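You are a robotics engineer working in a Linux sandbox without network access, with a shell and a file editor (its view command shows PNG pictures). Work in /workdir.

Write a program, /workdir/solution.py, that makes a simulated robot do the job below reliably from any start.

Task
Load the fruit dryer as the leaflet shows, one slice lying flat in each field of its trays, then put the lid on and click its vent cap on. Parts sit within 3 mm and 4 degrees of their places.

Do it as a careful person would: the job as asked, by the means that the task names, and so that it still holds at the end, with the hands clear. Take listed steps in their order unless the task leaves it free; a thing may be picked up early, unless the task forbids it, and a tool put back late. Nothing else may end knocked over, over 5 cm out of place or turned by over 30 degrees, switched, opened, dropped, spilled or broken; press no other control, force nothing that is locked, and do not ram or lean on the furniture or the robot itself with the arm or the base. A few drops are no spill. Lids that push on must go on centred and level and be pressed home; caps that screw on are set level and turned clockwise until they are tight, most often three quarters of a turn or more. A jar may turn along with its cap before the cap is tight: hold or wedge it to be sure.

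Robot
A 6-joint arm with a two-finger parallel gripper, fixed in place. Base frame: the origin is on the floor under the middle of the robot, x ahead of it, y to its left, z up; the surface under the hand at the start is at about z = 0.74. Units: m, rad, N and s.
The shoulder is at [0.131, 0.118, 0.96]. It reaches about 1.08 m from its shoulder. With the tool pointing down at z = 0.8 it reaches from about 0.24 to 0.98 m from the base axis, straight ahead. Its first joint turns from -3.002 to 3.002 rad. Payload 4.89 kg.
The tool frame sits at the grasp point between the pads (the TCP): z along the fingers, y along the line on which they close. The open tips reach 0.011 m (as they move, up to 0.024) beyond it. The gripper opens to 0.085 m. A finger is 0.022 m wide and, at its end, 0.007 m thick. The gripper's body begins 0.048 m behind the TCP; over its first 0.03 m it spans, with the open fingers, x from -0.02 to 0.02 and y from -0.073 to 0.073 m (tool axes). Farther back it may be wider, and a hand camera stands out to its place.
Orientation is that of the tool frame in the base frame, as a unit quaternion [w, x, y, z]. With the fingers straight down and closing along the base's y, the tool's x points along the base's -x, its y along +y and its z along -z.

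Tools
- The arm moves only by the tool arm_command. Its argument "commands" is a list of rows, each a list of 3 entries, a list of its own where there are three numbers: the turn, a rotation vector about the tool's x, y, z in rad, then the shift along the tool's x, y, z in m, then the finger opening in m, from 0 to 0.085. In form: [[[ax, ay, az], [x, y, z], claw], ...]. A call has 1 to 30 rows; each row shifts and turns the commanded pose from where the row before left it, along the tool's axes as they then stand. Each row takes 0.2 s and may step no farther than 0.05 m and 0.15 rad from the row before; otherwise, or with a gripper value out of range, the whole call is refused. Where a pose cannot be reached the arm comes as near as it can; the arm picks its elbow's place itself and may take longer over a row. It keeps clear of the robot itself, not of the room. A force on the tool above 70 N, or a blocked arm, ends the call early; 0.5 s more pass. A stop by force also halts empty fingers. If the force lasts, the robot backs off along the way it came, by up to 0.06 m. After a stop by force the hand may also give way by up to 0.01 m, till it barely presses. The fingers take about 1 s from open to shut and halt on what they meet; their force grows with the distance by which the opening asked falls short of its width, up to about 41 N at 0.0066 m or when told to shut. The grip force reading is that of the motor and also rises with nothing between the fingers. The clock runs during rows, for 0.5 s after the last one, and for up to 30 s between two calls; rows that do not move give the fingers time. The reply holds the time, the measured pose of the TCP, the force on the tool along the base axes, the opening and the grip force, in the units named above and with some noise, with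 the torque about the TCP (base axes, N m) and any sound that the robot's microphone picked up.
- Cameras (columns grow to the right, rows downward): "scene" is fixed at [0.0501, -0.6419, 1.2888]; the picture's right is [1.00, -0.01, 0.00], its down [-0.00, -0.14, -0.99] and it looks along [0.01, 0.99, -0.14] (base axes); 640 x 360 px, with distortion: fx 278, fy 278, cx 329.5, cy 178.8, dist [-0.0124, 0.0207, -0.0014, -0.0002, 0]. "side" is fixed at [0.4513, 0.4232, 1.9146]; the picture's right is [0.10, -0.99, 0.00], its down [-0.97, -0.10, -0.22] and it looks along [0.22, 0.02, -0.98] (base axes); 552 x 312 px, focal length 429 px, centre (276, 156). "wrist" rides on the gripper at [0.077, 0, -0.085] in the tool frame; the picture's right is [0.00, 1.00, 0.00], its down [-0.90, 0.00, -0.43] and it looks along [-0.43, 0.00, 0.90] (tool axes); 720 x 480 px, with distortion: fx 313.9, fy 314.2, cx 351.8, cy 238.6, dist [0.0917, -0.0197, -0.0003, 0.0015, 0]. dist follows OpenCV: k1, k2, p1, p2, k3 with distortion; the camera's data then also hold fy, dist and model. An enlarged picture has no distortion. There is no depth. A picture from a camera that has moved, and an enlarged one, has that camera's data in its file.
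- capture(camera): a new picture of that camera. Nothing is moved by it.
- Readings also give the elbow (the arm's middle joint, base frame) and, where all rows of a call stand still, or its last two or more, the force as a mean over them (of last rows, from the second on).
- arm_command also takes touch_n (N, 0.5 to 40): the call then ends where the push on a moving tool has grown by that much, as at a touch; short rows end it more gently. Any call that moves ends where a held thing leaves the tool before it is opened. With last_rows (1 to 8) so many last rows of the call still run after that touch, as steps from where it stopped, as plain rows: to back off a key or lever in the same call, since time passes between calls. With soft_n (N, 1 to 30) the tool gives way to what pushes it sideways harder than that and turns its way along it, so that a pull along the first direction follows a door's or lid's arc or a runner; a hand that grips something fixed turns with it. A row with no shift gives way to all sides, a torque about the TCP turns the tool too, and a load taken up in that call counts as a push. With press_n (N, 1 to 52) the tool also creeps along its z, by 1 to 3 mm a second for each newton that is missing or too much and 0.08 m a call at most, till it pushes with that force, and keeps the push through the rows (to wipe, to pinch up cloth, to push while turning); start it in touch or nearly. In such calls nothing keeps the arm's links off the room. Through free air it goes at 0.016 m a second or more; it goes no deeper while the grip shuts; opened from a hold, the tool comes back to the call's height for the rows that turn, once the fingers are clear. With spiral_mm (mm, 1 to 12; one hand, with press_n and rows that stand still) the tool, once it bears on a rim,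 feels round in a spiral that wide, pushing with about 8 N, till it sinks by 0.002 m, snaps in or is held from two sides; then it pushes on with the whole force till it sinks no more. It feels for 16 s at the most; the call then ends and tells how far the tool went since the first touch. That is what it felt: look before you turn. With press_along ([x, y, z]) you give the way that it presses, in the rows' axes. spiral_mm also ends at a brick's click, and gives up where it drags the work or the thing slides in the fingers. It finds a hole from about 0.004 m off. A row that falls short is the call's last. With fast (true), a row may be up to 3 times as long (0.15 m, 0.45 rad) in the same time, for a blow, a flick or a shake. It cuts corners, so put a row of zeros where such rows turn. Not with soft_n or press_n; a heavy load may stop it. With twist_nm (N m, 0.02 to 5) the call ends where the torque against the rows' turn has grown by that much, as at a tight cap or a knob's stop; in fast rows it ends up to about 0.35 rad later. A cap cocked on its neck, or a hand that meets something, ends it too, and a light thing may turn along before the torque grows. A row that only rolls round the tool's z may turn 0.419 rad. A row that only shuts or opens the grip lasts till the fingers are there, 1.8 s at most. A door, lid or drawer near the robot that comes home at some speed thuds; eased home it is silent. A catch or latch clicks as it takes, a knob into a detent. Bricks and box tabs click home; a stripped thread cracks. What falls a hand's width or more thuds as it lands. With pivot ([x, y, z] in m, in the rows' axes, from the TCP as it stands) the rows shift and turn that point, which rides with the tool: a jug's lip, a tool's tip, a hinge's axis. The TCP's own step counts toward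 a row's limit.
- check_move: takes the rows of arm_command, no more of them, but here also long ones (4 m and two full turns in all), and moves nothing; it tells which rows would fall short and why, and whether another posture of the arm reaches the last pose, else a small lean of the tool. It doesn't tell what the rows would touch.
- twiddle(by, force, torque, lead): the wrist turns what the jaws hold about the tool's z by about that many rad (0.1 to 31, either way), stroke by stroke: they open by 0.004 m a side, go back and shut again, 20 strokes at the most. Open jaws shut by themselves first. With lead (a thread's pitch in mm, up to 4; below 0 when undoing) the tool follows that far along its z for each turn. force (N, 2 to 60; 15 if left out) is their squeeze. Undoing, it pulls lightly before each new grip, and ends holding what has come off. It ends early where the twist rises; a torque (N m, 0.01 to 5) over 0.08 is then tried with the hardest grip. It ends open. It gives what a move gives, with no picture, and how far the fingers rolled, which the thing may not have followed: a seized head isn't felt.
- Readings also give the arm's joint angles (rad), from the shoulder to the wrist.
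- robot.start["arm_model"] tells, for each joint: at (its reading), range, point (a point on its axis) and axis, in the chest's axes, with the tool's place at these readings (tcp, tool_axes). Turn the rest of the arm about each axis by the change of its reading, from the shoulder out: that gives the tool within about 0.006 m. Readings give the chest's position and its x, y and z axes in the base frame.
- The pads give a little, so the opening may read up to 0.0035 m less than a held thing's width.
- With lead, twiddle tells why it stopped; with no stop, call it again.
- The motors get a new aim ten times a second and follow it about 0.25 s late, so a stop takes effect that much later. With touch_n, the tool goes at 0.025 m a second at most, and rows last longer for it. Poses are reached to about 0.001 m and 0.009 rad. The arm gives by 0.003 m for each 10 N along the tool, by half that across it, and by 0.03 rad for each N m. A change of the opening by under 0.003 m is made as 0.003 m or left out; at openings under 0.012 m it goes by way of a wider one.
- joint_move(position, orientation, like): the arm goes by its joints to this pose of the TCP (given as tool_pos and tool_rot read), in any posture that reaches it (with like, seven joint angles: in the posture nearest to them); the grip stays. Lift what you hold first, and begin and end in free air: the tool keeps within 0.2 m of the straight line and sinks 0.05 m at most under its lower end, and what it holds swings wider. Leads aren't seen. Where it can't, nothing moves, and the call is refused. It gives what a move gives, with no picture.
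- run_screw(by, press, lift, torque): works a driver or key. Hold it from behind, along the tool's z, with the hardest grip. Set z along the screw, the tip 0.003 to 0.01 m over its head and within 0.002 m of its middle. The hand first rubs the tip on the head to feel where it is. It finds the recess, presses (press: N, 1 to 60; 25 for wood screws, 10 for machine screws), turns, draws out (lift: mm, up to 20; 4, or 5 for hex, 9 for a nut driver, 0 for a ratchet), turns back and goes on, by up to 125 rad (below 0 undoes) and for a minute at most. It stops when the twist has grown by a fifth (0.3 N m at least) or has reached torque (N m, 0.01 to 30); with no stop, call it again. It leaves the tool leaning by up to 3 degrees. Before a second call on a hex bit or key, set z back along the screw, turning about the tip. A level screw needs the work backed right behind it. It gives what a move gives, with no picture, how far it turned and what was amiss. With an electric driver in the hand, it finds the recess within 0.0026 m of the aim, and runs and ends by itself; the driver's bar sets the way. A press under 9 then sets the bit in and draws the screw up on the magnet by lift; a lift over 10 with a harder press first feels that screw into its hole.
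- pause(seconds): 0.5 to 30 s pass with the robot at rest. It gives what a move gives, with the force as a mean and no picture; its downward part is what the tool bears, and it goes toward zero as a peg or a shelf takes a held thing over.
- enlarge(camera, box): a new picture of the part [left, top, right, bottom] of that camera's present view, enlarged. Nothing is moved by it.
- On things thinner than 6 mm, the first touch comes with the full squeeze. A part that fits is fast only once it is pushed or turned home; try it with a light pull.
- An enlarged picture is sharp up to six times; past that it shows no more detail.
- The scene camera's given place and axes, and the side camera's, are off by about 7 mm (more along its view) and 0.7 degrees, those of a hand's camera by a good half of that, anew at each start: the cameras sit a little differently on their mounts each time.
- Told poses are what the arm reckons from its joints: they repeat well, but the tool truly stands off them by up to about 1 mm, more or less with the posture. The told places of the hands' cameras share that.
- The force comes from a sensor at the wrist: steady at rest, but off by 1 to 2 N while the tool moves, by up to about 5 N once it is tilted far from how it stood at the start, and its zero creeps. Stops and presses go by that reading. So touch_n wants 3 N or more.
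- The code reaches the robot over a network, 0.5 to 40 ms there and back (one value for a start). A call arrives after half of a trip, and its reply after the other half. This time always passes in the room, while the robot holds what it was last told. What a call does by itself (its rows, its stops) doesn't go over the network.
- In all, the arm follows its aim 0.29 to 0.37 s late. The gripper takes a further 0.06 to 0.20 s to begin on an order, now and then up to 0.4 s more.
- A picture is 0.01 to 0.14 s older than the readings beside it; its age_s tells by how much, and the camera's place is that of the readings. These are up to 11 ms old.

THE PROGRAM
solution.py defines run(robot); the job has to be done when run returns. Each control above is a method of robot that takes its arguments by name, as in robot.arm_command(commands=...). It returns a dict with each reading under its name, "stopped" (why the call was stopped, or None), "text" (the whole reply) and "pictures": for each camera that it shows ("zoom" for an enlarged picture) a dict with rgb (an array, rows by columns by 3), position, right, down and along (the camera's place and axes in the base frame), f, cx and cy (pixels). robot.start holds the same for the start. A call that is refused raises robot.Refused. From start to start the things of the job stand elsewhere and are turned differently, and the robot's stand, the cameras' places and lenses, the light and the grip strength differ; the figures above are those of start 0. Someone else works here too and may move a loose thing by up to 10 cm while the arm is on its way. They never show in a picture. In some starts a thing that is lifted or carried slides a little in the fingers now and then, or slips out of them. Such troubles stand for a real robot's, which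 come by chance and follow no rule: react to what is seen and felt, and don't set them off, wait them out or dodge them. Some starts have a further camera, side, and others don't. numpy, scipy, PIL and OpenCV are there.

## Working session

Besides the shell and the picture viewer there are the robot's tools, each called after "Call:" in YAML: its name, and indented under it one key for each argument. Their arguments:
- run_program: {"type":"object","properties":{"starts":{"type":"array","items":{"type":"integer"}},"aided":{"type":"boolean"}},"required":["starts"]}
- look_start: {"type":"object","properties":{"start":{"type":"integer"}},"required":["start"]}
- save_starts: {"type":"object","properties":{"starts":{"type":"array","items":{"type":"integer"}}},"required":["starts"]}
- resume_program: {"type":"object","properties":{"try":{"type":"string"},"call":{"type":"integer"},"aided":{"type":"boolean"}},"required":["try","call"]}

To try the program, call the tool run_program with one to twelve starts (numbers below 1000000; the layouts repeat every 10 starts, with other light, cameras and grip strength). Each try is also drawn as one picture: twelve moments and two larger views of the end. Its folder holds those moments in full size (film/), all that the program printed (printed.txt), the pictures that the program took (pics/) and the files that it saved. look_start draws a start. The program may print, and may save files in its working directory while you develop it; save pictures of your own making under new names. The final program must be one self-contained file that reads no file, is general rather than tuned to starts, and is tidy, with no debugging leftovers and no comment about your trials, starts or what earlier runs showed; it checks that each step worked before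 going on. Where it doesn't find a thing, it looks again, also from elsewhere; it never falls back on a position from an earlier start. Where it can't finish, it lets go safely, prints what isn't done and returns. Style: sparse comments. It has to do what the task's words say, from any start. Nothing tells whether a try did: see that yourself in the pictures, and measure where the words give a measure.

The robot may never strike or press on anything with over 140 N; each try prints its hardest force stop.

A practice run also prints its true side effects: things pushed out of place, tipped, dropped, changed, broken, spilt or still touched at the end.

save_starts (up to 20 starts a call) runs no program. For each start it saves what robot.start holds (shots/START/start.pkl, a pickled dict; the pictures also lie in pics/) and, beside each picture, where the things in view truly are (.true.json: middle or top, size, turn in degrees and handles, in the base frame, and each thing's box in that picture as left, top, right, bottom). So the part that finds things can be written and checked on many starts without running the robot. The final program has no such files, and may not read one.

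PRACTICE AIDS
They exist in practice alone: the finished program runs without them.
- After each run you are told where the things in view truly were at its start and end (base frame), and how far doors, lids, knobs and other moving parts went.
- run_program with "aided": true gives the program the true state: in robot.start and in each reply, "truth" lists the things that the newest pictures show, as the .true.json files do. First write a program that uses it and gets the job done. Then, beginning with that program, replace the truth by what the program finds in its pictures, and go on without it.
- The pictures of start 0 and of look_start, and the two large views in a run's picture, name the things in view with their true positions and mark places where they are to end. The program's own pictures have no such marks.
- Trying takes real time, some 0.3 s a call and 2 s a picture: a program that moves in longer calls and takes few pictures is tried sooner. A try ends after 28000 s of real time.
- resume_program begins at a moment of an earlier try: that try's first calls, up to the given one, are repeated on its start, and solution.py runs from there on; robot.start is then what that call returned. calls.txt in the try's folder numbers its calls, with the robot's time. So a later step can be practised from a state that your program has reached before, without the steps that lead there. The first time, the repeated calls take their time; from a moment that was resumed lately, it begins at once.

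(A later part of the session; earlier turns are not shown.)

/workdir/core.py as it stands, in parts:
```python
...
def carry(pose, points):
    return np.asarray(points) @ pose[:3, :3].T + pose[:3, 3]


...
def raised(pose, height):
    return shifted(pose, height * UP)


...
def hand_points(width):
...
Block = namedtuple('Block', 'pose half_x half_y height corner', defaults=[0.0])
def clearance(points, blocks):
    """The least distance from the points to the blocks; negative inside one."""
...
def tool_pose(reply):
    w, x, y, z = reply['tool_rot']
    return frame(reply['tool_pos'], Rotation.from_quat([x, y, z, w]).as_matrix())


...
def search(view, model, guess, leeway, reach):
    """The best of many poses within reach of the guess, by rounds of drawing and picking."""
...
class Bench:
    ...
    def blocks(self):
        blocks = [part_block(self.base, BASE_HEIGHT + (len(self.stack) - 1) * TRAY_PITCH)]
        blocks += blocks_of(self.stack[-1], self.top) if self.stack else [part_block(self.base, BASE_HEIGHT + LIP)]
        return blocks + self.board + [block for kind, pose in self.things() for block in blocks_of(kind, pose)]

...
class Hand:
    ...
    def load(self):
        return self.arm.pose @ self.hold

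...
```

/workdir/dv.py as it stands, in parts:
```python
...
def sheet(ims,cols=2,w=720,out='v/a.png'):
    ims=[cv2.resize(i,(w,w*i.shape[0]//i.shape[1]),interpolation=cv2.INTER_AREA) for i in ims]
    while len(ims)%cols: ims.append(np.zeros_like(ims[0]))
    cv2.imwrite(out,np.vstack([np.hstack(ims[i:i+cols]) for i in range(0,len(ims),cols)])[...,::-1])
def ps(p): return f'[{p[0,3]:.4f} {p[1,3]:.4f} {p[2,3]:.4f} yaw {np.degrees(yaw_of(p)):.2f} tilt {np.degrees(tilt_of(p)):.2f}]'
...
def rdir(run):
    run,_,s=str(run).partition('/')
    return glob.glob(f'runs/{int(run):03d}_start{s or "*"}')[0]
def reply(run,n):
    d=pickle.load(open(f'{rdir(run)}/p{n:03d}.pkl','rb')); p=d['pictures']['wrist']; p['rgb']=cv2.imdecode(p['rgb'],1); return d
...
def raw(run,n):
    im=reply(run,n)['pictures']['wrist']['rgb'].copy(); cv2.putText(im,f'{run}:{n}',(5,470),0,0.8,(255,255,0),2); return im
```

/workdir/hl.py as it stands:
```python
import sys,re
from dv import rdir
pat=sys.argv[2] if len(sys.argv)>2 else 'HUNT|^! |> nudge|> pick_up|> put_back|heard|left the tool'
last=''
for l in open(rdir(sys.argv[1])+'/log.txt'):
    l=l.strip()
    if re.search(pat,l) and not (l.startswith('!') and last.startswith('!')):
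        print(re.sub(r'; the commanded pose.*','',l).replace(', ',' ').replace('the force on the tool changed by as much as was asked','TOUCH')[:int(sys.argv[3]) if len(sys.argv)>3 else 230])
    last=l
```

Call:
run_program:
  starts: [0,3,4,6,7,9]
  aided: true

```text
start 0: the program ran to its end; ended at 1307 s after 626 calls; force stops 0; side effects: none; picture: runs/022_start0/film.png
truly, at the start (base frame, m): fruit dryer base middle [0.765, 0.45, 0.771], turned -95.0 degrees; drying tray middle [0.564, 0.706, 0.756], turned -89.0 degrees; pineapple ring middle [0.793, 0.259, 0.757], turned -91.0 degrees; pineapple ring middle [0.708, 0.176, 0.757], turned -24.0 degrees; pineapple ring middle [0.54, 0.094, 0.757], turned 43.0 degrees; pineapple ring middle [0.792, 0.091, 0.757], turned 110.0 degrees; pineapple ring middle [0.625, 0.261, 0.757], turned 177.0 degrees; pineapple ring middle [0.54, 0.178, 0.757], turned -116.0 degrees; drying tray middle [0.763, 0.716, 0.756], turned -89.0 degrees; orange slice middle [0.708, 0.092, 0.757], turned -91.0 degrees; orange slice middle [0.541, 0.262, 0.757], turned -24.0 degrees; orange slice middle [0.792, 0.175, 0.757], turned 43.0 degrees; kiwi slice middle [0.709, 0.26, 0.757], turned 110.0 degrees; kiwi slice middle [0.624, 0.093, 0.757], turned 177.0 degrees; kiwi slice middle [0.624, 0.177, 0.757], turned -116.0 degrees; dryer lid middle [0.568, 0.44, 0.758], turned -90.0 degrees
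truly, at the end (base frame, m): fruit dryer base middle [0.767, 0.45, 0.771], turned -97.0 degrees; drying tray middle [0.772, 0.449, 0.814], turned -97.0 degrees; pineapple ring middle [0.801, 0.371, 0.812], turned -97.0 degrees; pineapple ring middle [0.734, 0.453, 0.812], turned -29.0 degrees; pineapple ring middle [0.82, 0.518, 0.812], turned 38.0 degrees; pineapple ring middle [0.726, 0.38, 0.812], turned 119.0 degrees; pineapple ring middle [0.811, 0.445, 0.812], turned 172.0 degrees; pineapple ring middle [0.744, 0.526, 0.812], turned -121.0 degrees; drying tray middle [0.772, 0.449, 0.842], turned -97.0 degrees; orange slice middle [0.814, 0.444, 0.84], turned -98.0 degrees; orange slice middle [0.824, 0.517, 0.84], turned -34.0 degrees; orange slice middle [0.804, 0.372, 0.84], turned 36.0 degrees; kiwi slice middle [0.736, 0.453, 0.84], turned 103.0 degrees; kiwi slice middle [0.727, 0.381, 0.84], turned 156.0 degrees; kiwi slice middle [0.746, 0.527, 0.84], turned -124.0 degrees; dryer lid middle [0.773, 0.448, 0.872], turned -97.0 degrees
Looking again: the tray does not lie in the fingers as it should
Looking again: the tray does not lie in the fingers as it should
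Looking again: the tray does not lie in the fingers as it should
Looking again: the kiwi caught on something
Looking again: the orange does not lie in the fingers as it should
Looking again: the lid does not lie in the fingers as it should
Looking again: the lid does not lie in the fingers as it should
Looking again: the cap does not lie in the fingers as it should
Looking again: the cap does not lie in the fingers as it should
Looking again: the cap is hard to reach
Looking again: the cap is hard to reach
Looking again: the fingers met something above the cap
Looking again: the fingers met something above the cap
Looking again: the fingers met something above the cap
Looking again: the fingers met something above the cap
Looking again: the fingers met something above the cap
Looking again: the fingers met something above the cap
The dryer is loaded and closed.
calls {'pic': 211, 'call': 626} real 1955 cpu 203

start 3: the program ran to its end; ended at 749 s after 381 calls; force stops 0; side effects: none; picture: runs/022_start3/film.png
truly, at the start (base frame, m): fruit dryer base middle [0.761, 0.44, 0.771], turned -90.0 degrees; drying tray middle [0.585, 0.72, 0.756], turned -91.0 degrees; pineapple ring middle [0.761, 0.258, 0.757], turned -90.0 degrees; pineapple ring middle [0.676, 0.174, 0.757], turned -23.0 degrees; pineapple ring middle [0.508, 0.09, 0.757], turned 44.0 degrees; pineapple ring middle [0.76, 0.09, 0.757], turned 111.0 degrees; pineapple ring middle [0.593, 0.258, 0.757], turned 178.0 degrees; pineapple ring middle [0.508, 0.174, 0.757], turned -115.0 degrees; drying tray middle [0.778, 0.713, 0.756], turned -84.0 degrees; orange slice middle [0.676, 0.09, 0.757], turned -90.0 degrees; orange slice middle [0.509, 0.258, 0.757],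 turned -23.0 degrees; orange slice middle [0.76, 0.174, 0.757], turned 44.0 degrees; kiwi slice middle [0.677, 0.258, 0.757], turned 111.0 degrees; kiwi slice middle [0.592, 0.09, 0.757], turned 178.0 degrees; kiwi slice middle [0.592, 0.174, 0.757], turned -115.0 degrees; dryer lid middle [0.57, 0.441, 0.758], turned -89.0 degrees
truly, at the end (base frame, m): fruit dryer base middle [0.761, 0.44, 0.771], turned -90.0 degrees; drying tray middle [0.766, 0.441, 0.814], turned -90.0 degrees; pineapple ring middle [0.727, 0.367, 0.812], turned -106.0 degrees; pineapple ring middle [0.728, 0.441, 0.812], turned -17.0 degrees; pineapple ring middle [0.805, 0.515, 0.812], turned 51.0 degrees; pineapple ring middle [0.805, 0.367, 0.812], turned 127.0 degrees; pineapple ring middle [0.804, 0.441, 0.812], turned -176.0 degrees; pineapple ring middle [0.727, 0.516, 0.812], turned -110.0 degrees; drying tray middle [0.766, 0.441, 0.842], turned -90.0 degrees; orange slice middle [0.806, 0.44, 0.84], turned -77.0 degrees; orange slice middle [0.806, 0.515, 0.84], turned -10.0 degrees; orange slice middle [0.805, 0.368, 0.84], turned 57.0 degrees; kiwi slice middle [0.727, 0.367, 0.84], turned 124.0 degrees; kiwi slice middle [0.728, 0.516, 0.84], turned -169.0 degrees; kiwi slice middle [0.727, 0.441, 0.84], turned -102.0 degrees; dryer lid middle [0.767, 0.442, 0.872], turned -90.0 degrees
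Looking again: the tray does not lie in the fingers as it should
Looking again: the tray does not lie in the fingers as it should
Looking again: the pineapple does not lie in the fingers as it should
Looking again: the kiwi does not lie in the fingers as it should
Looking again: the lid does not lie in the fingers as it should
The dryer is loaded and closed.
calls {'pic': 133, 'call': 381} real 1074 cpu 97

start 4: the program ran to its end; ended at 810 s after 414 calls; force stops 0; side effects: none; picture: runs/022_start4/film.png
truly, at the start (base frame, m): fruit dryer base middle [0.767, 0.432, 0.771], turned -86.0 degrees; drying tray middle [0.565, 0.716, 0.756], turned -90.0 degrees; pineapple ring middle [0.798, 0.245, 0.757], turned -90.0 degrees; pineapple ring middle [0.714, 0.161, 0.757], turned -23.0 degrees; pineapple ring middle [0.545, 0.079, 0.757], turned 44.0 degrees; pineapple ring middle [0.797, 0.077, 0.757], turned 111.0 degrees; pineapple ring middle [0.63, 0.246, 0.757], turned 178.0 degrees; pineapple ring middle [0.546, 0.163, 0.757], turned -115.0 degrees; drying tray middle [0.768, 0.692, 0.756], turned -92.0 degrees; orange slice middle [0.713, 0.077, 0.757], turned -90.0 degrees; orange slice middle [0.546, 0.247, 0.757], turned -23.0 degrees; orange slice middle [0.798, 0.161, 0.757], turned 44.0 degrees; kiwi slice middle [0.714, 0.245, 0.757], turned 111.0 degrees; kiwi slice middle [0.629, 0.078, 0.757], turned 178.0 degrees; kiwi slice middle [0.63, 0.162, 0.757], turned -115.0 degrees; dryer lid middle [0.568, 0.445, 0.758], turned -91.0 degrees
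truly, at the end (base frame, m): fruit dryer base middle [0.767, 0.432, 0.771], turned -86.0 degrees; drying tray middle [0.771, 0.432, 0.814], turned -86.0 degrees; pineapple ring middle [0.738, 0.356, 0.812], turned -91.0 degrees; pineapple ring middle [0.733, 0.43, 0.812], turned -10.0 degrees; pineapple ring middle [0.804, 0.509, 0.812], turned 39.0 degrees; pineapple ring middle [0.814, 0.362, 0.812], turned 124.0 degrees; pineapple ring middle [0.81, 0.435, 0.812], turned -170.0 degrees; pineapple ring middle [0.727, 0.503, 0.812], turned -120.0 degrees; drying tray middle [0.771, 0.433, 0.842], turned -86.0 degrees; orange slice middle [0.811, 0.435, 0.84], turned -98.0 degrees; orange slice middle [0.805, 0.509, 0.84], turned -30.0 degrees; orange slice middle [0.816, 0.362, 0.84], turned 37.0 degrees; kiwi slice middle [0.738, 0.356, 0.84], turned 105.0 degrees; kiwi slice middle [0.728, 0.503, 0.84], turned 172.0 degrees; kiwi slice middle [0.732, 0.43, 0.84], turned -122.0 degrees; dryer lid middle [0.772, 0.433, 0.872], turned -86.0 degrees
Looking again: the tray does not lie in the fingers as it should
Looking again: the pineapple is not where it was
Looking again: the tray does not lie in the fingers as it should
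Looking again: the lid does not lie in the fingers as it should
Looking again: the lid does not lie in the fingers as it should
Looking again: the cap does not lie in the fingers as it should
Looking again: the cap does not lie in the fingers as it should
The dryer is loaded and closed.
calls {'pic': 141, 'call': 414} real 1139 cpu 114

start 6: the program ran to its end; ended at 1095 s after 715 calls; force stops 0; side effects: none; picture: runs/022_start6/film.png
truly, at the start (base frame, m): fruit dryer base middle [0.775, 0.456, 0.771], turned -89.0 degrees; drying tray middle [0.566, 0.722, 0.756], turned -89.0 degrees; pineapple ring middle [0.815, 0.261, 0.757], turned -90.0 degrees; pineapple ring middle [0.73, 0.178, 0.757], turned -23.0 degrees; pineapple ring middle [0.562, 0.096, 0.757], turned 44.0 degrees; pineapple ring middle [0.814, 0.093, 0.757], turned 111.0 degrees; pineapple ring middle [0.647, 0.263, 0.757], turned 178.0 degrees; pineapple ring middle [0.562, 0.18, 0.757], turned -115.0 degrees; drying tray middle [0.774, 0.714, 0.756], turned -89.0 degrees; orange slice middle [0.73, 0.094, 0.757], turned -90.0 degrees; orange slice middle [0.563, 0.264, 0.757], turned -23.0 degrees; orange slice middle [0.814, 0.177, 0.757], turned 44.0 degrees; kiwi slice middle [0.731, 0.262, 0.757], turned 111.0 degrees; kiwi slice middle [0.646, 0.095, 0.757], turned 178.0 degrees; kiwi slice middle [0.646, 0.179, 0.757], turned -115.0 degrees; dryer lid middle [0.579, 0.448, 0.758], turned -93.0 degrees
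truly, at the end (base frame, m): fruit dryer base middle [0.775, 0.456, 0.771], turned -89.0 degrees; drying tray middle [0.78, 0.457, 0.814], turned -89.0 degrees; pineapple ring middle [0.821, 0.384, 0.812], turned -85.0 degrees; pineapple ring middle [0.742, 0.456, 0.812], turned -17.0 degrees; pineapple ring middle [0.818, 0.531, 0.812], turned 50.0 degrees; pineapple ring middle [0.743, 0.382, 0.812], turned 117.0 degrees; pineapple ring middle [0.82, 0.457, 0.812], turned -177.0 degrees; pineapple ring middle [0.74, 0.53, 0.812], turned -110.0 degrees; drying tray middle [0.78, 0.457, 0.842], turned -89.0 degrees; orange slice middle [0.821, 0.458, 0.84], turned -84.0 degrees; orange slice middle [0.818, 0.532, 0.84], turned -17.0 degrees; orange slice middle [0.822, 0.385, 0.84], turned 50.0 degrees; kiwi slice middle [0.744, 0.382, 0.84], turned 117.0 degrees; kiwi slice middle [0.739, 0.531, 0.84], turned -176.0 degrees; kiwi slice middle [0.742, 0.456, 0.84], turned -109.0 degrees; dryer lid middle [0.63, 0.472, 0.811], turned -89.0 degrees
Looking again: the tray does not lie in the fingers as it should
Looking again: the tray does not lie in the fingers as it should
Looking again: the lid does not lie in the fingers as it should
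Looking again: the dryer is not where it was
Looking again: the dryer is not where it was
Looking again: the dryer is not where it was
Looking again: the dryer is not where it was
Looking again: the dryer is not where it was
Looking again: the dryer is not where it was
Looking again: the dryer is not where it was
Looking again: the dryer is not where it was
Looking again: the dryer is not where it was
Looking again: the dryer is not where it was
Looking again: the dryer is not where it was
Looking again: the dryer is not where it was
Looking again: the dryer is not where it was
Looking again: the dryer is not where it was
Looking again: the dryer is not where it was
Looking again: the dryer is not where it was
Looking again: the dryer is not where it was
Looking again: the dryer is not where it was
Looking again: the dryer is not where it was
Looking again: the dryer is not where it was
Looking again: the dryer is not where it was
Looking again: the dryer is not where it was
Looking again: the dryer is not where it was
Looking again: the dryer is not where it was
Looking again: the dryer is not where it was
Not done: put the cap on, click the cap home
calls {'pic': 277, 'call': 715} real 1667 cpu 203

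start 7: the program ran to its end; ended at 1522 s after 878 calls; force stops 0; side effects: none; picture: runs/022_start7/film.png
truly, at the start (base frame, m): fruit dryer base middle [0.763, 0.455, 0.771], turned -92.0 degrees; drying tray middle [0.558, 0.717, 0.756], turned -93.0 degrees; pineapple ring middle [0.762, 0.255, 0.757], turned -87.0 degrees; pineapple ring middle [0.683, 0.167, 0.757], turned -20.0 degrees; pineapple ring middle [0.52, 0.073, 0.757], turned 47.0 degrees; pineapple ring middle [0.772, 0.088, 0.757], turned 114.0 degrees; pineapple ring middle [0.594, 0.246, 0.757], turned -179.0 degrees; pineapple ring middle [0.515, 0.157, 0.757], turned -112.0 degrees; drying tray middle [0.775, 0.72, 0.756], turned -89.0 degrees; orange slice middle [0.688, 0.083, 0.757], turned -87.0 degrees; orange slice middle [0.511, 0.241, 0.757], turned -20.0 degrees; orange slice middle [0.767, 0.172, 0.757], turned 47.0 degrees; kiwi slice middle [0.678, 0.251, 0.757], turned 114.0 degrees; kiwi slice middle [0.604, 0.078, 0.757], turned -179.0 degrees; kiwi slice middle [0.599, 0.162, 0.757], turned -112.0 degrees; dryer lid middle [0.566, 0.454, 0.758], turned -91.0 degrees
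truly, at the end (base frame, m): fruit dryer base middle [0.76, 0.455, 0.771], turned -91.0 degrees; drying tray middle [0.765, 0.455, 0.814], turned -91.0 degrees; pineapple ring middle [0.723, 0.382, 0.812], turned -73.0 degrees; pineapple ring middle [0.804, 0.455, 0.812], turned -5.0 degrees; pineapple ring middle [0.802, 0.38, 0.812], turned 32.0 degrees; pineapple ring middle [0.726, 0.456, 0.812], turned 128.0 degrees; pineapple ring middle [0.728, 0.53, 0.812], turned -165.0 degrees; pineapple ring middle [0.806, 0.529, 0.812], turned -97.0 degrees; drying tray middle [0.765, 0.455, 0.842], turned -91.0 degrees; orange slice middle [0.803, 0.454, 0.84], turned -102.0 degrees; orange slice middle [0.807, 0.527, 0.84], turned -34.0 degrees; orange slice middle [0.803, 0.38, 0.84], turned 33.0 degrees; kiwi slice middle [0.724, 0.383, 0.84], turned 100.0 degrees; kiwi slice middle [0.728, 0.53, 0.84], turned 168.0 degrees; kiwi slice middle [0.726, 0.456, 0.84], turned -125.0 degrees; dryer lid middle [0.632, 0.448, 0.813], turned -86.0 degrees
Looking again: the tray does not lie in the fingers as it should
Looking again: the tray does not lie in the fingers as it should
Looking again: the pineapple is hard to reach
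Looking again: the lid does not lie in the fingers as it should
Looking again: the lid does not lie in the fingers as it should
Looking again: the fingers missed the lid
Looking again: the fingers missed the lid
Looking again: the dryer is not where it was
Looking again: the dryer is not where it was
Looking again: the dryer is not where it was
Looking again: the dryer is not where it was
Looking again: the dryer is not where it was
Looking again: the dryer is not where it was
Looking again: the dryer is not where it was
Looking again: the dryer is not where it was
Looking again: the dryer is not where it was
Looking again: the dryer is not where it was
Looking again: the dryer is not where it was
Looking again: the dryer is not where it was
Looking again: the dryer is not where it was
Looking again: the dryer is not where it was
Looking again: the dryer is not where it was
Looking again: the dryer is not where it was
Looking again: the dryer is not where it was
Looking again: the dryer is not where it was
Looking again: the dryer is not where it was
Looking again: the dryer is not where it was
Looking again: the dryer is not where it was
Looking again: the dryer is not where it was
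Looking again: the dryer is not where it was
Looking again: the dryer is not where it was
Looking again: the dryer is not where it was
Not done: put the cap on, click the cap home
calls {'pic': 325, 'call': 878} real 2359 cpu 298

start 9: the program ran to its end; ended at 1228 s after 633 calls; force stops 0; side effects: none; picture: runs/022_start9/film.png
truly, at the start (base frame, m): fruit dryer base middle [0.763, 0.455, 0.771], turned -90.0 degrees; drying tray middle [0.555, 0.718, 0.756], turned -92.0 degrees; pineapple ring middle [0.777, 0.241, 0.757], turned -93.0 degrees; pineapple ring middle [0.689, 0.161, 0.757], turned -26.0 degrees; pineapple ring middle [0.517, 0.086, 0.757], turned 41.0 degrees; pineapple ring middle [0.768, 0.073, 0.757], turned 108.0 degrees; pineapple ring middle [0.609, 0.249, 0.757], turned 175.0 degrees; pineapple ring middle [0.521, 0.17, 0.757], turned -118.0 degrees; drying tray middle [0.767, 0.71, 0.756], turned -90.0 degrees; orange slice middle [0.684, 0.077, 0.757], turned -93.0 degrees; orange slice middle [0.525, 0.254, 0.757], turned -26.0 degrees; orange slice middle [0.773, 0.157, 0.757], turned 41.0 degrees; kiwi slice middle [0.693, 0.245, 0.757], turned 108.0 degrees; kiwi slice middle [0.6, 0.081, 0.757], turned 175.0 degrees; kiwi slice middle [0.605, 0.165, 0.757], turned -118.0 degrees; dryer lid middle [0.565, 0.439, 0.758], turned -97.0 degrees
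truly, at the end (base frame, m): fruit dryer base middle [0.762, 0.455, 0.771], turned -89.0 degrees; drying tray middle [0.767, 0.456, 0.814], turned -89.0 degrees; pineapple ring middle [0.728, 0.383, 0.812], turned -92.0 degrees; pineapple ring middle [0.727, 0.456, 0.812], turned -27.0 degrees; pineapple ring middle [0.804, 0.531, 0.812], turned 41.0 degrees; pineapple ring middle [0.807, 0.383, 0.812], turned 108.0 degrees; pineapple ring middle [0.806, 0.457, 0.812], turned 175.0 degrees; pineapple ring middle [0.727, 0.53, 0.812], turned -119.0 degrees; drying tray middle [0.767, 0.456, 0.842], turned -89.0 degrees; orange slice middle [0.806, 0.458, 0.84], turned -93.0 degrees; orange slice middle [0.805, 0.532, 0.84], turned -26.0 degrees; orange slice middle [0.807, 0.384, 0.84], turned 32.0 degrees; kiwi slice middle [0.729, 0.382, 0.84], turned 104.0 degrees; kiwi slice middle [0.727, 0.531, 0.84], turned 175.0 degrees; kiwi slice middle [0.729, 0.457, 0.84], turned -119.0 degrees; dryer lid middle [0.768, 0.457, 0.872], turned -89.0 degrees
Looking again: the orange does not lie in the fingers as it should
Looking again: the lid does not lie in the fingers as it should
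Looking again: the lid does not lie in the fingers as it should
Looking again: the cap does not lie in the fingers as it should
Looking again: the cap does not lie in the fingers as it should
Looking again: the cap did not go onto the neck
Looking again: the cap does not go home
Looking again: the cap does not go home
Looking again: the cap does not go home
Looking again: the cap does not go home
Looking again: the cap does not go home
Looking again: the cap does not go home
Looking again: the cap does not go home
Looking again: the cap does not go home
Looking again: the cap does not go home
Looking again: the cap does not go home
Looking again: the cap does not go home
Looking again: the cap does not go home
Looking again: the cap does not go home
Looking again: the cap does not go home
Looking again: the cap does not go home
Looking again: the cap does not go home
Looking again: the cap does not go home
Looking again: the cap does not go home
Looking again: the cap does not go home
Looking again: the cap does not go home
Looking again: the cap does not go home
Looking again: the cap does not go home
Looking again: the cap does not go home
Looking again: the cap does not go home
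Looking again: the cap does not go home
Looking again: the cap does not go home
Not done: click the cap home
calls {'pic': 161, 'call': 633} real 2402 cpu 109
```

```bash
cd /workdir; for s in 6 7 9 0; do echo "== $s"; python hl.py 22/$s 'DROP (lid|cap)|HUNT (lid|cap)|^! [a-z_]* Mis|> pick_up|> put_back|heard|> add_to|seated' 240 | awk '/DROP lid/{f=1} f' | uniq | grep -v "view_stack\|does not go home" | head -36; done
```

```text
== 6
DROP lid 10 14
! check_hold Mishap('the lid does not lie in the fingers as it should')
HUNT lid [99 100 101 102] [0.7797 0.4610 0.8542 y91.3 t0.3] 0.4042640062594519 marks [[0.4 0.33 0.31 0.47] [0.0 0.0 0.0 0.0]] truth (0.1621 (0.6300 0.4720 0.8110) 45) cpu 11
> add_to_stack  lid
== 7
DROP lid 11 18
! check_hold Mishap('the lid does not lie in the fingers as it should')
HUNT lid [122 123 124 125] [0.5992 0.4526 0.7630 y87.8 t16.1] 0.5614235299687063 marks [[0.57 0.55 0.53 0.59] [0.0 0.0 0.0 0.0]] truth (0.0008 (0.5950 0.4530 0.7800) 16) cpu 10
> pick_up  lid [0.5992 0.4526 0.7630 y87.8 t16.1]
> put_back
HUNT lid [126 127 128 129] [0.5649 0.4526 0.7403 y89.1 t0.2] 0.6877875035247647 marks [[0.68 0.69 0.67 0.69] [0.0 0.0 0.0 0.0]] truth (0.0012 (0.5660 0.4530 0.7580) 0) cpu 9
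DROP lid 12 18
! check_hold Mishap('the lid does not lie in the fingers as it should')
HUNT lid [139 140 141 142] [0.7577 0.4497 0.8418 y88.5 t0.4] 0.3072321581346249 marks [[0.26 0.34 0.28 0.24] [0.0 0.0 0.0 0.0]] truth (0.1341 (0.6320 0.4480 0.8130) 48) cpu 10
> pick_up  lid [0.7577 0.4497 0.8418 y88.5 t0.4]
! pick_up Mishap('the fingers missed the lid')
HUNT lid [143 144 145 146] [0.7634 0.4580 0.8538 y89.6 t1.4] 0.34988692144705213 marks [[0.32 0.33 0.26 0.34] [0.0 0.0 0.0 0.0]] truth (0.1439 (0.6320 0.4480 0.8130) 48) cpu 10
> pick_up  lid [0.7634 0.4580 0.8538 y89.6 t1.4]
! pick_up Mishap('the fingers missed the lid')
HUNT lid [147 148 149 150] [0.7606 0.4586 0.8529 y88.8 t0.4] 0.3239879509424599 marks [[0.35 0.35 0.22 0.28] [0.0 0.0 0.0 0.0]] truth (0.1415 (0.6320 0.4480 0.8130) 48) cpu 10
> add_to_stack  lid
== 9
DROP lid 2 14
! check_hold Mishap('the lid does not lie in the fingers as it should')
HUNT lid [87 88 89 90] [0.5660 0.4417 0.7410 y82.9 t0.1] 0.6762470081574509 marks [[0.69 0.65 0.67 0.65] [0.0 0.0 0.0 0.0]] truth (0.0020 (0.5660 0.4400 0.7580) 0) cpu 11
DROP lid 12 14
! check_hold Mishap('the lid does not lie in the fingers as it should')
HUNT lid [95 96 97 98] [0.7368 0.4561 0.8568 y90.2 t2.2] 0.614251658263398 marks [[0.62 0.6 0.61 0.59] [0.0 0.0 0.0 0.0]] truth (0.0014 (0.7360 0.4550 0.8740) 2) cpu 11
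> pick_up  lid [0.7368 0.4561 0.8568 y90.2 t2.2]
> put_back
HUNT lid [99 100 101 102] [0.5664 0.4414 0.7409 y83.1 t0.2] 0.6680351673816565 marks [[0.67 0.65 0.68 0.66] [0.0 0.0 0.0 0.0]] truth (0.0017 (0.5660 0.4400 0.7580) 0) cpu 11
> add_to_stack  lid
DROP cap 19 30
! check_hold Mishap('the cap does not lie in the fingers as it should')
HUNT cap [112 113 114 115] [0.6054 0.7983 0.7416 y-135.1 t7.0] 0.9625784355179369 marks [[0.01 0.8 0.49 0.83] [-1.08 0.91 0.68 0.94]] truth  cpu 5
HUNT cap [116 117 118 119] [0.6056 0.7971 0.7422 y-15.1 t3.2] 1.6132584917101513 marks [[0.49 0.85 0.7 0.85] [0.59 0.93 0.75 0.93]] truth  cpu 5
DROP cap 15 30
#360 t724.6 n19 [0.6751 0.643 0.8727] F [-0.5 0.0 0.0] w 0.0538 0.0 heard: thud
! check_hold Mishap('the cap does not lie in the fingers as it should')
HUNT cap [124 125 126 127] [0.6641 0.6717 0.7423 y24.0 t2.8] 1.1203578585038851 marks [[-0.02 0.84 0.85 0.88] [-1.16 0.91 0.92 0.93]] truth  cpu 6
! put_cap Mishap('the cap did not go onto the neck')
> put_back
! resting_pose Mishap('there is no place for the cap')
HUNT cap [132 133 134 135] [0.7661 0.4580 0.8917 y-44.2 t0.9] 1.7110443977463172 marks [[0.64 0.69 0.65 0.78] [0.91 0.86 0.85 1.04]] truth  cpu 6
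== 0
DROP lid 7 14
! check_hold Mishap('the lid does not lie in the fingers as it should')
HUNT lid [127 128 129 130] [0.6018 0.4361 0.7622 y86.3 t15.9] 0.5500289380596527 marks [[0.54 0.5 0.53 0.59] [0.0 0.0 0.0 0.0]] truth (0.0006 (0.5970 0.4360 0.7800) 16) cpu 10
> pick_up  lid [0.6018 0.4361 0.7622 y86.3 t15.9]
> put_back
HUNT lid [131 132 133 134] [0.5672 0.4407 0.7394 y90.2 t0.2] 0.6729079564765504 marks [[0.71 0.66 0.68 0.59] [0.0 0.0 0.0 0.0]] truth (0.0013 (0.5680 0.4400 0.7580) 0) cpu 9
DROP lid 3 14
! check_hold Mishap('the lid does not lie in the fingers as it should')
HUNT lid [139 140 141 142] [0.5672 0.4408 0.7396 y90.2 t0.1] 0.6628834655961172 marks [[0.68 0.68 0.64 0.59] [0.0 0.0 0.0 0.0]] truth (0.0009 (0.5680 0.4410 0.7580) 0) cpu 10
> add_to_stack  lid
DROP cap 10 30
! check_hold Mishap('the cap does not lie in the fingers as it should')
HUNT cap [152 153 154 155] [0.6482 0.6777 0.7398 y-84.9 t2.0] 1.6557214872048298 marks [[0.84 0.85 0.5 0.89] [0.86 0.96 0.58 0.92]] truth  cpu 5
DROP cap 20 28
#471 t974.8 n24 [0.7135 0.5571 0.9295] F [0.6 0.7 -0.1] w 0.0543 0.1 heard: thud
! check_hold Mishap('the cap does not lie in the fingers as it should')
HUNT cap [160 161 162 163] [0.6851 0.6085 0.7397 y-53.3 t2.9] 1.2304289823025263 marks [[0.03 0.82 0.86 0.86] [-0.71 0.89 0.95 0.9]] truth  cpu 5
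! take Mishap('the cap is hard to reach')
HUNT cap [165 166 167 168] [0.6854 0.6083 0.7394 y143.4 t3.5] 1.28157570564627 marks [[0.05 0.83 0.84 0.88] [-0.48 0.96 0.96 0.95]] truth  cpu 5
! take Mishap('the cap is hard to reach')
HUNT cap [170 171 172 173] [0.6848 0.6086 0.7403 y-78.1 t2.7] 1.2284976646782075 marks [[0.27 0.84 0.51 0.89] [-0.44 0.93 0.61 0.93]] truth  cpu 6
! take Mishap('the fingers met something above the cap')
HUNT cap [176 177 178 179] [0.6847 0.6084 0.7402 y69.9 t3.0] 1.3592608463992644 marks [[0.36 0.85 0.5 0.89] [0.08 0.98 0.62 0.93]] truth  cpu 6
> pick_up  cap [0.6847 0.6084 0.7402 y69.9 t3.0]
! pick_up Mishap('the fingers met something above the cap')
HUNT cap [180 181 182 183] [0.6848 0.6082 0.7402 y-69.9 t2.3] 1.4126693928222473 marks [[0.45 0.84 0.51 0.89] [0.16 0.92 0.67 0.94]] truth  cpu 6
! take Mishap('the fingers met something above the cap')
HUNT cap [186 187 188 189] [0.6851 0.6085 0.7393 y26.6 t3.3] 1.3690573641345878 marks [[0.29 0.85 0.84 0.89] [-0.48 0.91 0.97 0.96]] truth  cpu 6
! take Mishap('the fingers met something above the cap')
HUNT cap [192 193 194 195] [0.6851 0.6086 0.7396 y-21.6 t3.8] 1.3888964201853287 marks [[0.0 0.84 0.85 0.89] [0.0 0.91 0.97 0.93]] truth  cpu 6
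! take Mishap('the fingers met something above the cap')
HUNT cap [198 199 200 201] [0.6849 0.6085 0.7396 y-77.8 t2.4] 1.401234251325056 marks [[0.45 0.85 0.51 0.89] [0.16 0.89 0.59 0.93]] truth  cpu 6
> pick_up  cap [0.6849 0.6085 0.7396 y-77.8 t2.4]
! pick_up Mishap('the fingers met something above the cap')
HUNT cap [202 203 204 205] [0.6850 0.6087 0.7395 y-91.1 t3.4] 1.277931721981445 marks [[0.39 0.85 0.83 0.9] [-0.93 0.91 0.93 0.91]] truth  cpu 6
#623 t1304.3 n19 [0.772 0.4498 0.9169] F [0.1 0.1 1.1] w 0.0125 0.1 heard: snap stopped in row 11: TOUCH
```

```bash
cd /workdir; cat > t29.py <<'E'
from dv import *
L=[('22/6',99),('22/6',100),('22/6',101),('22/6',102),('22/9',125),('22/9',129),('22/9',133),('22/0',161),('22/0',174)]
sheet([raw(r,n) for r,n in L],3,560)
E
python t29.py
```

```text
(no output)
```

View /workdir/v/a.png

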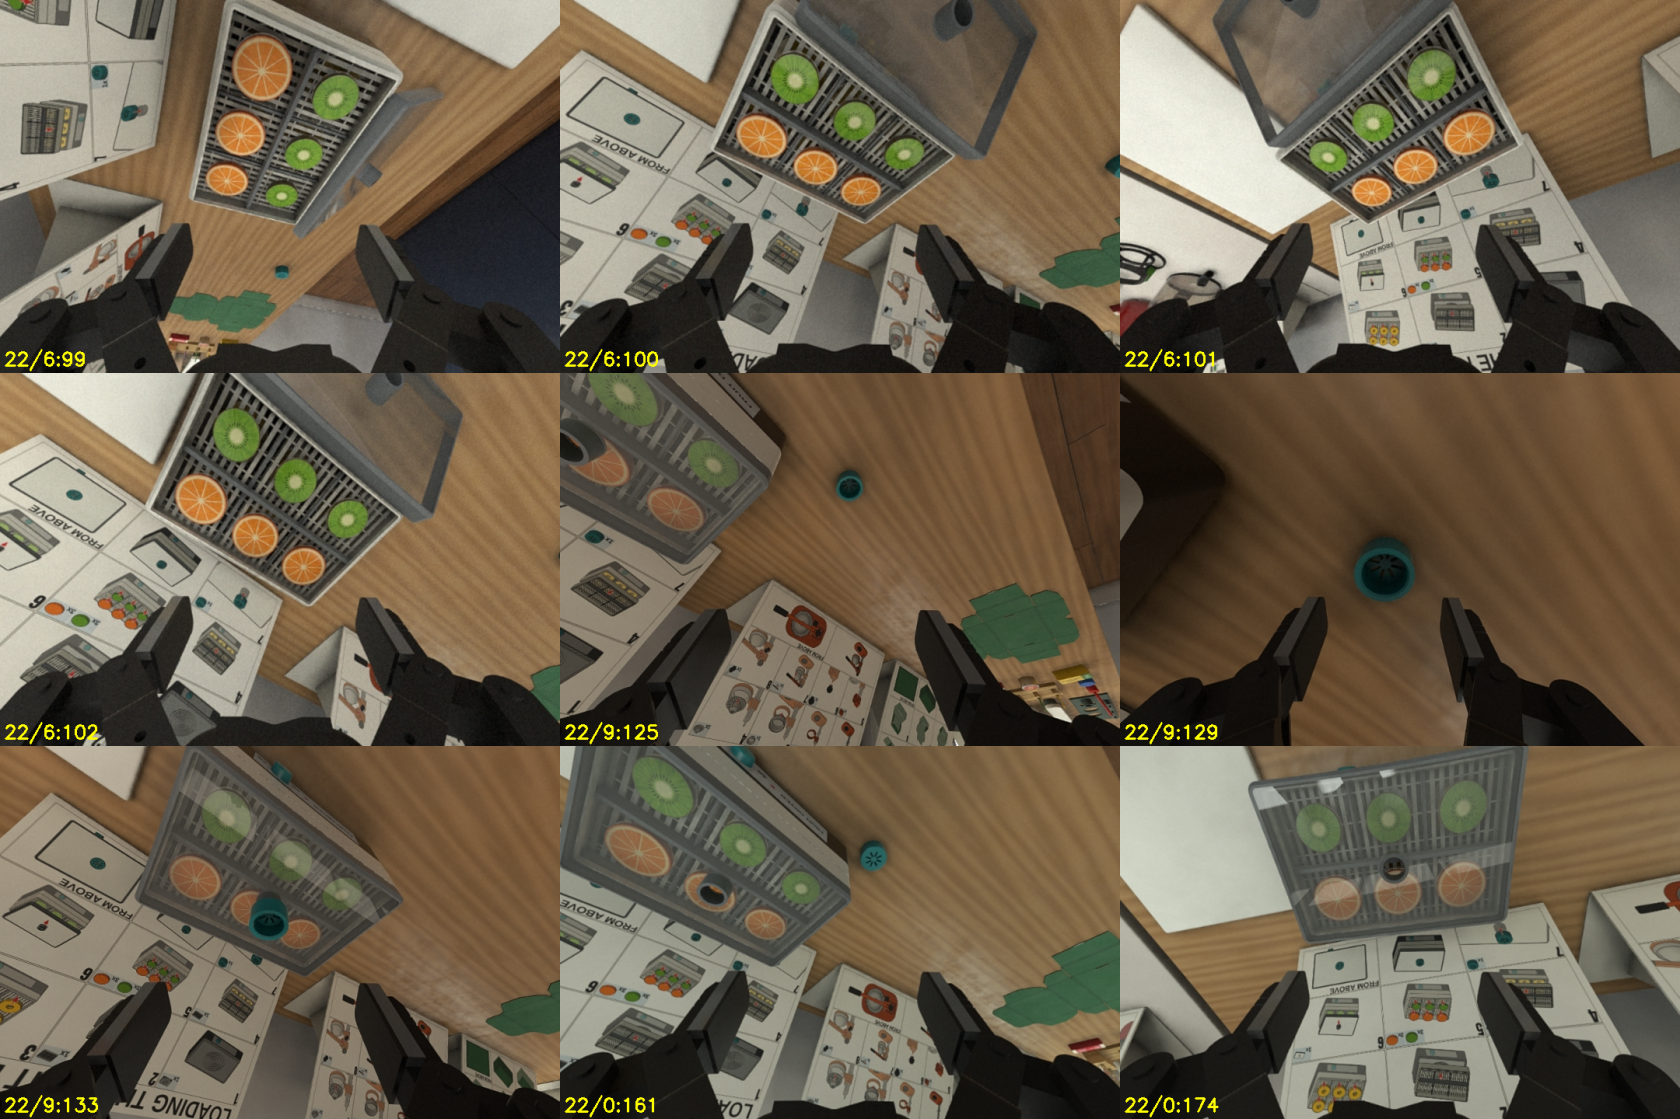

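```bash
cd /workdir; cat > t32.py <<'E'
from dv import *
import re
L=open(rdir('22/0')+'/log.txt').read().split('\n')
a=[i for i,l in enumerate(L) if l.endswith('PIC 173')][0]
for i,l in enumerate(L[a:]):
    if '< lower' in l: print(re.sub('stopped.*','',L[a+i-1].strip()),'|',l.strip())
    if re.search('> (take|pick_up)',l): print(l.strip()[:80])
h=pickle.load(open(rdir('22/0')+'/h170.pkl','rb')); blocks=[Block(*b) for b in h['blocks'][1]]
for b in blocks[:3]: print(ps(b.pose),b[1:])
for n in (174,185,191,197,207):
    d=reply('22/0',n); P=tool_pose(d); print(n,ps(P),P[:3,2].round(2),P[:3,0].round(2),[ (round(z,3),round(clearance(carry(raised(P,-z),hand_points(0.056)),blocks[:3]),4)) for z in (0,0.01,0.02,0.03,0.04,0.05)], [(x['name'],x['centre'],x['yaw']) for x in d['truth'] if 'lid' in x['name']])
E
python t32.py; python hl.py 22/0 'HUNT tray' 200; for s in 3 4 6 7; do python hl.py 22/$s 'HUNT tray' 200; done
```

```text
> take  cap [0.6848 0.6086 0.7403 y-78.1 t0.0] ((0.7265 0.0000) (0.8765 0.0000) 
#514 t1057.3 n14 [0.6721, 0.6041, 0.8121] F [-5.2, 2.6, -1.1] w 0.0562 0.0  | < lower  [0.6736 0.6034 0.7640 y24.4 t137.0] 0.0000 = 0.0481
> pick_up  cap [0.6847 0.6084 0.7402 y69.9 t3.0]
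#528 t1088.5 n12 [0.6836, 0.607, 0.7892] F [0.5, -0.3, 0.9] w 0.0562 0.1  | < lower  [0.6837 0.6076 0.7650 y135.0 t177.0] = 0.0242
> take  cap [0.6848 0.6082 0.7402 y-69.9 t0.0] ((0.7263 0.0000) (0.8763 0.0000) 
#545 t1126.8 n15 [0.672, 0.6024, 0.8114] F [-1.8, 1.6, 0.8] w 0.0562 0.0  | < lower  [0.6727 0.6028 0.7623 y24.4 t131.3] 0.0000 = 0.0491
> take  cap [0.6851 0.6085 0.7393 y26.6 t0.0] ((0.7263 0.0000) (0.8763 0.0000) (
#562 t1163.8 n14 [0.6726, 0.6024, 0.8009] F [-1.9, 1.8, 0.9] w 0.0562 0.1  | < lower  [0.6727 0.6030 0.7624 y24.4 t131.3] 0.0000 = 0.0385
> take  cap [0.6851 0.6086 0.7396 y-21.6 t0.0] ((0.7263 0.0000) (0.8763 0.0000) 
#579 t1201.2 n14 [0.6723, 0.6029, 0.8009] F [-1.8, 2.2, 1.0] w 0.0562 0.0  | < lower  [0.6727 0.6027 0.7624 y24.4 t131.3] 0.0000 = 0.0385
> pick_up  cap [0.6849 0.6085 0.7396 y-77.8 t2.4]
#593 t1234.0 n12 [0.6819, 0.6138, 0.7885] F [-0.2, 0.3, 0.2] w 0.0562 0.1  | < lower  [0.6825 0.6138 0.7645 y105.0 t177.6] = 0.0240
> take  cap [0.6850 0.6087 0.7395 y-91.1 t0.0] ((0.7264 0.0000) (0.8764 0.0000) 
#610 t1275.3 n14 [0.6725, 0.6027, 0.7621] F [-2.2, 1.9, 1.0] w 0.0562 0.0 | < lower  [0.6726 0.6028 0.7621 y24.4 t131.3] 0.0000 = -0.0000
#615 t1284.6 n16 [0.7597, 0.4462, 0.8966] F [-1.6, 1.6, 2.5] w 0.0376 40.4  | < lower  [0.7588 0.4457 0.8964 y12.9 t131.3] 0.0030 = 0.0002
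< lower  [0.7588 0.4457 0.8964 y12.9 t131.3] 0.0030 = 0.0002 | < lower_onto = 0.0002
#622 t1301.6 n16 [0.7718, 0.4497, 0.9182] F [0.8, 0.7, 1.5] w 0.0125 0.0  | < lower  [0.7723 0.4494 0.9166 y173.5 t180.0] 0.0040 = 0.0016
[0.7696 0.4507 0.7392 yaw -95.31 tilt 0.00] (0.118, 0.082, 0.114, 0.008)
[0.7696 0.4507 0.8532 yaw -95.31 tilt 0.00] (0.118, 0.082, 0.018, 0.008)
[0.7696 0.4507 0.8532 yaw -95.31 tilt 0.00] (0.014, 0.014, 0.036, 0.014)
174 [0.7908 0.4454 1.0376 yaw 167.02 tilt 176.98] [ 0.05 -0.01 -1.  ] [-0.97  0.22 -0.05] [(0, np.float64(0.1285)), (0.01, np.float64(0.1185)), (0.02, np.float64(0.1085)), (0.03, np.float64(0.0985)), (0.04, np.float64(0.0885)), (0.05, np.float64(0.0785))] [('dryer lid', [0.77, 0.45, 0.872], -95.0)]
185 [0.6718 0.6025 0.8141 yaw 24.50 tilt 131.29] [ 0.68  0.31 -0.66] [0.6  0.27 0.75] [(0, np.float64(-0.0015)), (0.01, np.float64(-0.0015)), (0.02, np.float64(-0.0015)), (0.03, np.float64(-0.0015)), (0.04, np.float64(-0.0015)), (0.05, np.float64(-0.0015))] [('dryer lid', [0.772, 0.449, 0.872], -96.0)]
191 [0.6728 0.6027 0.8134 yaw 24.29 tilt 131.15] [ 0.69  0.31 -0.66] [0.6  0.27 0.75] [(0, np.float64(-0.0017)), (0.01, np.float64(-0.0017)), (0.02, np.float64(-0.0017)), (0.03, np.float64(-0.0017)), (0.04, np.float64(-0.0017)), (0.05, np.float64(-0.0017))] [('dryer lid', [0.772, 0.448, 0.872], -97.0)]
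197 [0.6718 0.6030 0.8138 yaw 24.09 tilt 131.56] [ 0.68  0.31 -0.66] [0.61 0.27 0.75] [(0, np.float64(-0.0011)), (0.01, np.float64(-0.0011)), (0.02, np.float64(-0.0011)), (0.03, np.float64(-0.0011)), (0.04, np.float64(-0.0011)), (0.05, np.float64(-0.0011))] [('dryer lid', [0.773, 0.448, 0.872], -97.0)]
207 [0.6714 0.6026 0.8135 yaw 24.31 tilt 131.32] [ 0.68  0.31 -0.66] [0.6  0.27 0.75] [(0, np.float64(-0.0013)), (0.01, np.float64(-0.0013)), (0.02, np.float64(-0.0013)), (0.03, np.float64(-0.0013)), (0.04, np.float64(-0.0013)), (0.05, np.float64(-0.0013))] [('dryer lid', [0.773, 0.448, 0.872], -97.0)]
HUNT tray [18 19 20 21] [0.6660 0.5973 0.7798 y89.6 t20.2] 0.6369018160227591 marks [[0.4 0.67 0.6 0.74] [0.0 0.0 0.0 0.0]] truth (0.0008 (0.6610 0.5990 0.7960) 20) cpu 10
HUNT tray [22 23 24 25] [0.5636 0.7059 0.7393 y91.1 t0.3] 0.7885834101251006 marks [[0.74 0.75 0.76 0.84] [0.0 0.0 0.0 0.0]] truth (0.0004 (0.5640 0.7060 0.7560) 0) cpu 10
HUNT tray [60 61 62 63] [0.6509 0.6308 0.7882 y81.7 t28.3] 0.5936773497185761 marks [[0.41 0.7 0.51 0.67] [0.0 0.0 0.0 0.0]] truth (0.0014 (0.6440 0.6330 0.8040) 28) cpu 10
HUNT tray [64 65 66 67] [0.6033 0.7054 0.7392 y90.6 t0.7] 0.7004961263232758 marks [[0.75 0.75 0.33 0.84] [0.0 0.0 0.0 0.0]] truth (0.0007 (0.6040 0.7050 0.7560) 0) cpu 10
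HUNT tray [72 73 74 75] [0.6071 0.7061 0.7393 y89.6 t0.3] 0.67799544806679 marks [[0.27 0.73 0.78 0.87] [0.0 0.0 0.0 0.0]] truth (0.0009 (0.6080 0.7060 0.7560) 0) cpu 9
HUNT tray [18 19 20 21] [0.5846 0.7211 0.7390 y88.6 t0.2] 0.8019043706048281 marks [[0.77 0.74 0.74 0.84] [0.0 0.0 0.0 0.0]] truth (0.0006 (0.5850 0.7210 0.7560) 0) cpu 10
HUNT tray [26 27 28 29] [0.5864 0.7172 0.7391 y89.1 t0.6] 0.7064066612699913 marks [[0.78 0.76 0.37 0.84] [0.0 0.0 0.0 0.0]] truth (0.0006 (0.5870 0.7170 0.7560) 0) cpu 10
HUNT tray [18 19 20 21] [0.6041 0.6583 0.7704 y89.5 t12.1] 0.6304553660596947 marks [[0.52 0.63 0.52 0.76] [0.0 0.0 0.0 0.0]] truth (0.0015 (0.6030 0.6600 0.7860) 12) cpu 10
HUNT tray [22 23 24 25] [0.5645 0.7171 0.7411 y89.2 t0.1] 0.7892037233877713 marks [[0.75 0.75 0.78 0.81] [0.0 0.0 0.0 0.0]] truth (0.0027 (0.5650 0.7150 0.7560) 0) cpu 10
HUNT tray [66 67 68 69] [0.6197 0.6927 0.7414 y88.2 t0.2] 0.7526825818564878 marks [[0.59 0.75 0.77 0.82] [0.0 0.0 0.0 0.0]] truth (0.0026 (0.6200 0.6910 0.7560) 0) cpu 11
HUNT tray [18 19 20 21] [0.5933 0.6900 0.7394 y90.9 t0.2] 0.7450034979459078 marks [[0.67 0.73 0.65 0.84] [0.0 0.0 0.0 0.0]] truth (0.0004 (0.5930 0.6900 0.7560) 0) cpu 9
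HUNT tray [26 27 28 29] [0.6132 0.6553 0.7656 y87.9 t4.6] 0.6664857023463747 marks [[0.61 0.7 0.55 0.75] [0.0 0.0 0.0 0.0]] truth (0.0010 (0.6120 0.6550 0.7830) 5) cpu 9
HUNT tray [30 31 32 33] [0.5656 0.7221 0.7395 y90.7 t0.1] 0.6892101839947316 marks [[0.76 0.77 0.32 0.84] [0.0 0.0 0.0 0.0]] truth (0.0004 (0.5660 0.7220 0.7560) 0) cpu 9
HUNT tray [18 19 20 21] [0.5933 0.6703 0.7506 y86.7 t4.8] 0.7558671854735333 marks [[0.71 0.7 0.73 0.82] [0.0 0.0 0.0 0.0]] truth (0.0012 (0.5940 0.6720 0.7660) 5) cpu 10
HUNT tray [22 23 24 25] [0.5572 0.7172 0.7406 y86.7 t0.1] 0.7968482118227919 marks [[0.75 0.74 0.8 0.85] [0.0 0.0 0.0 0.0]] truth (0.0014 (0.5580 0.7170 0.7560) 0) cpu 10
HUNT tray [30 31 32 33] [0.5839 0.6831 0.7497 y86.7 t4.7] 0.6833243026163659 marks [[0.73 0.73 0.31 0.84] [0.0 0.0 0.0 0.0]] truth (0.0012 (0.5850 0.6850 0.7660) 5) cpu 9
HUNT tray [34 35 36 37] [0.5566 0.7171 0.7404 y86.5 t0.2] 0.6948581057050482 marks [[0.73 0.74 0.32 0.85] [0.0 0.0 0.0 0.0]] truth (0.0016 (0.5580 0.7170 0.7560) 0) cpu 9
```

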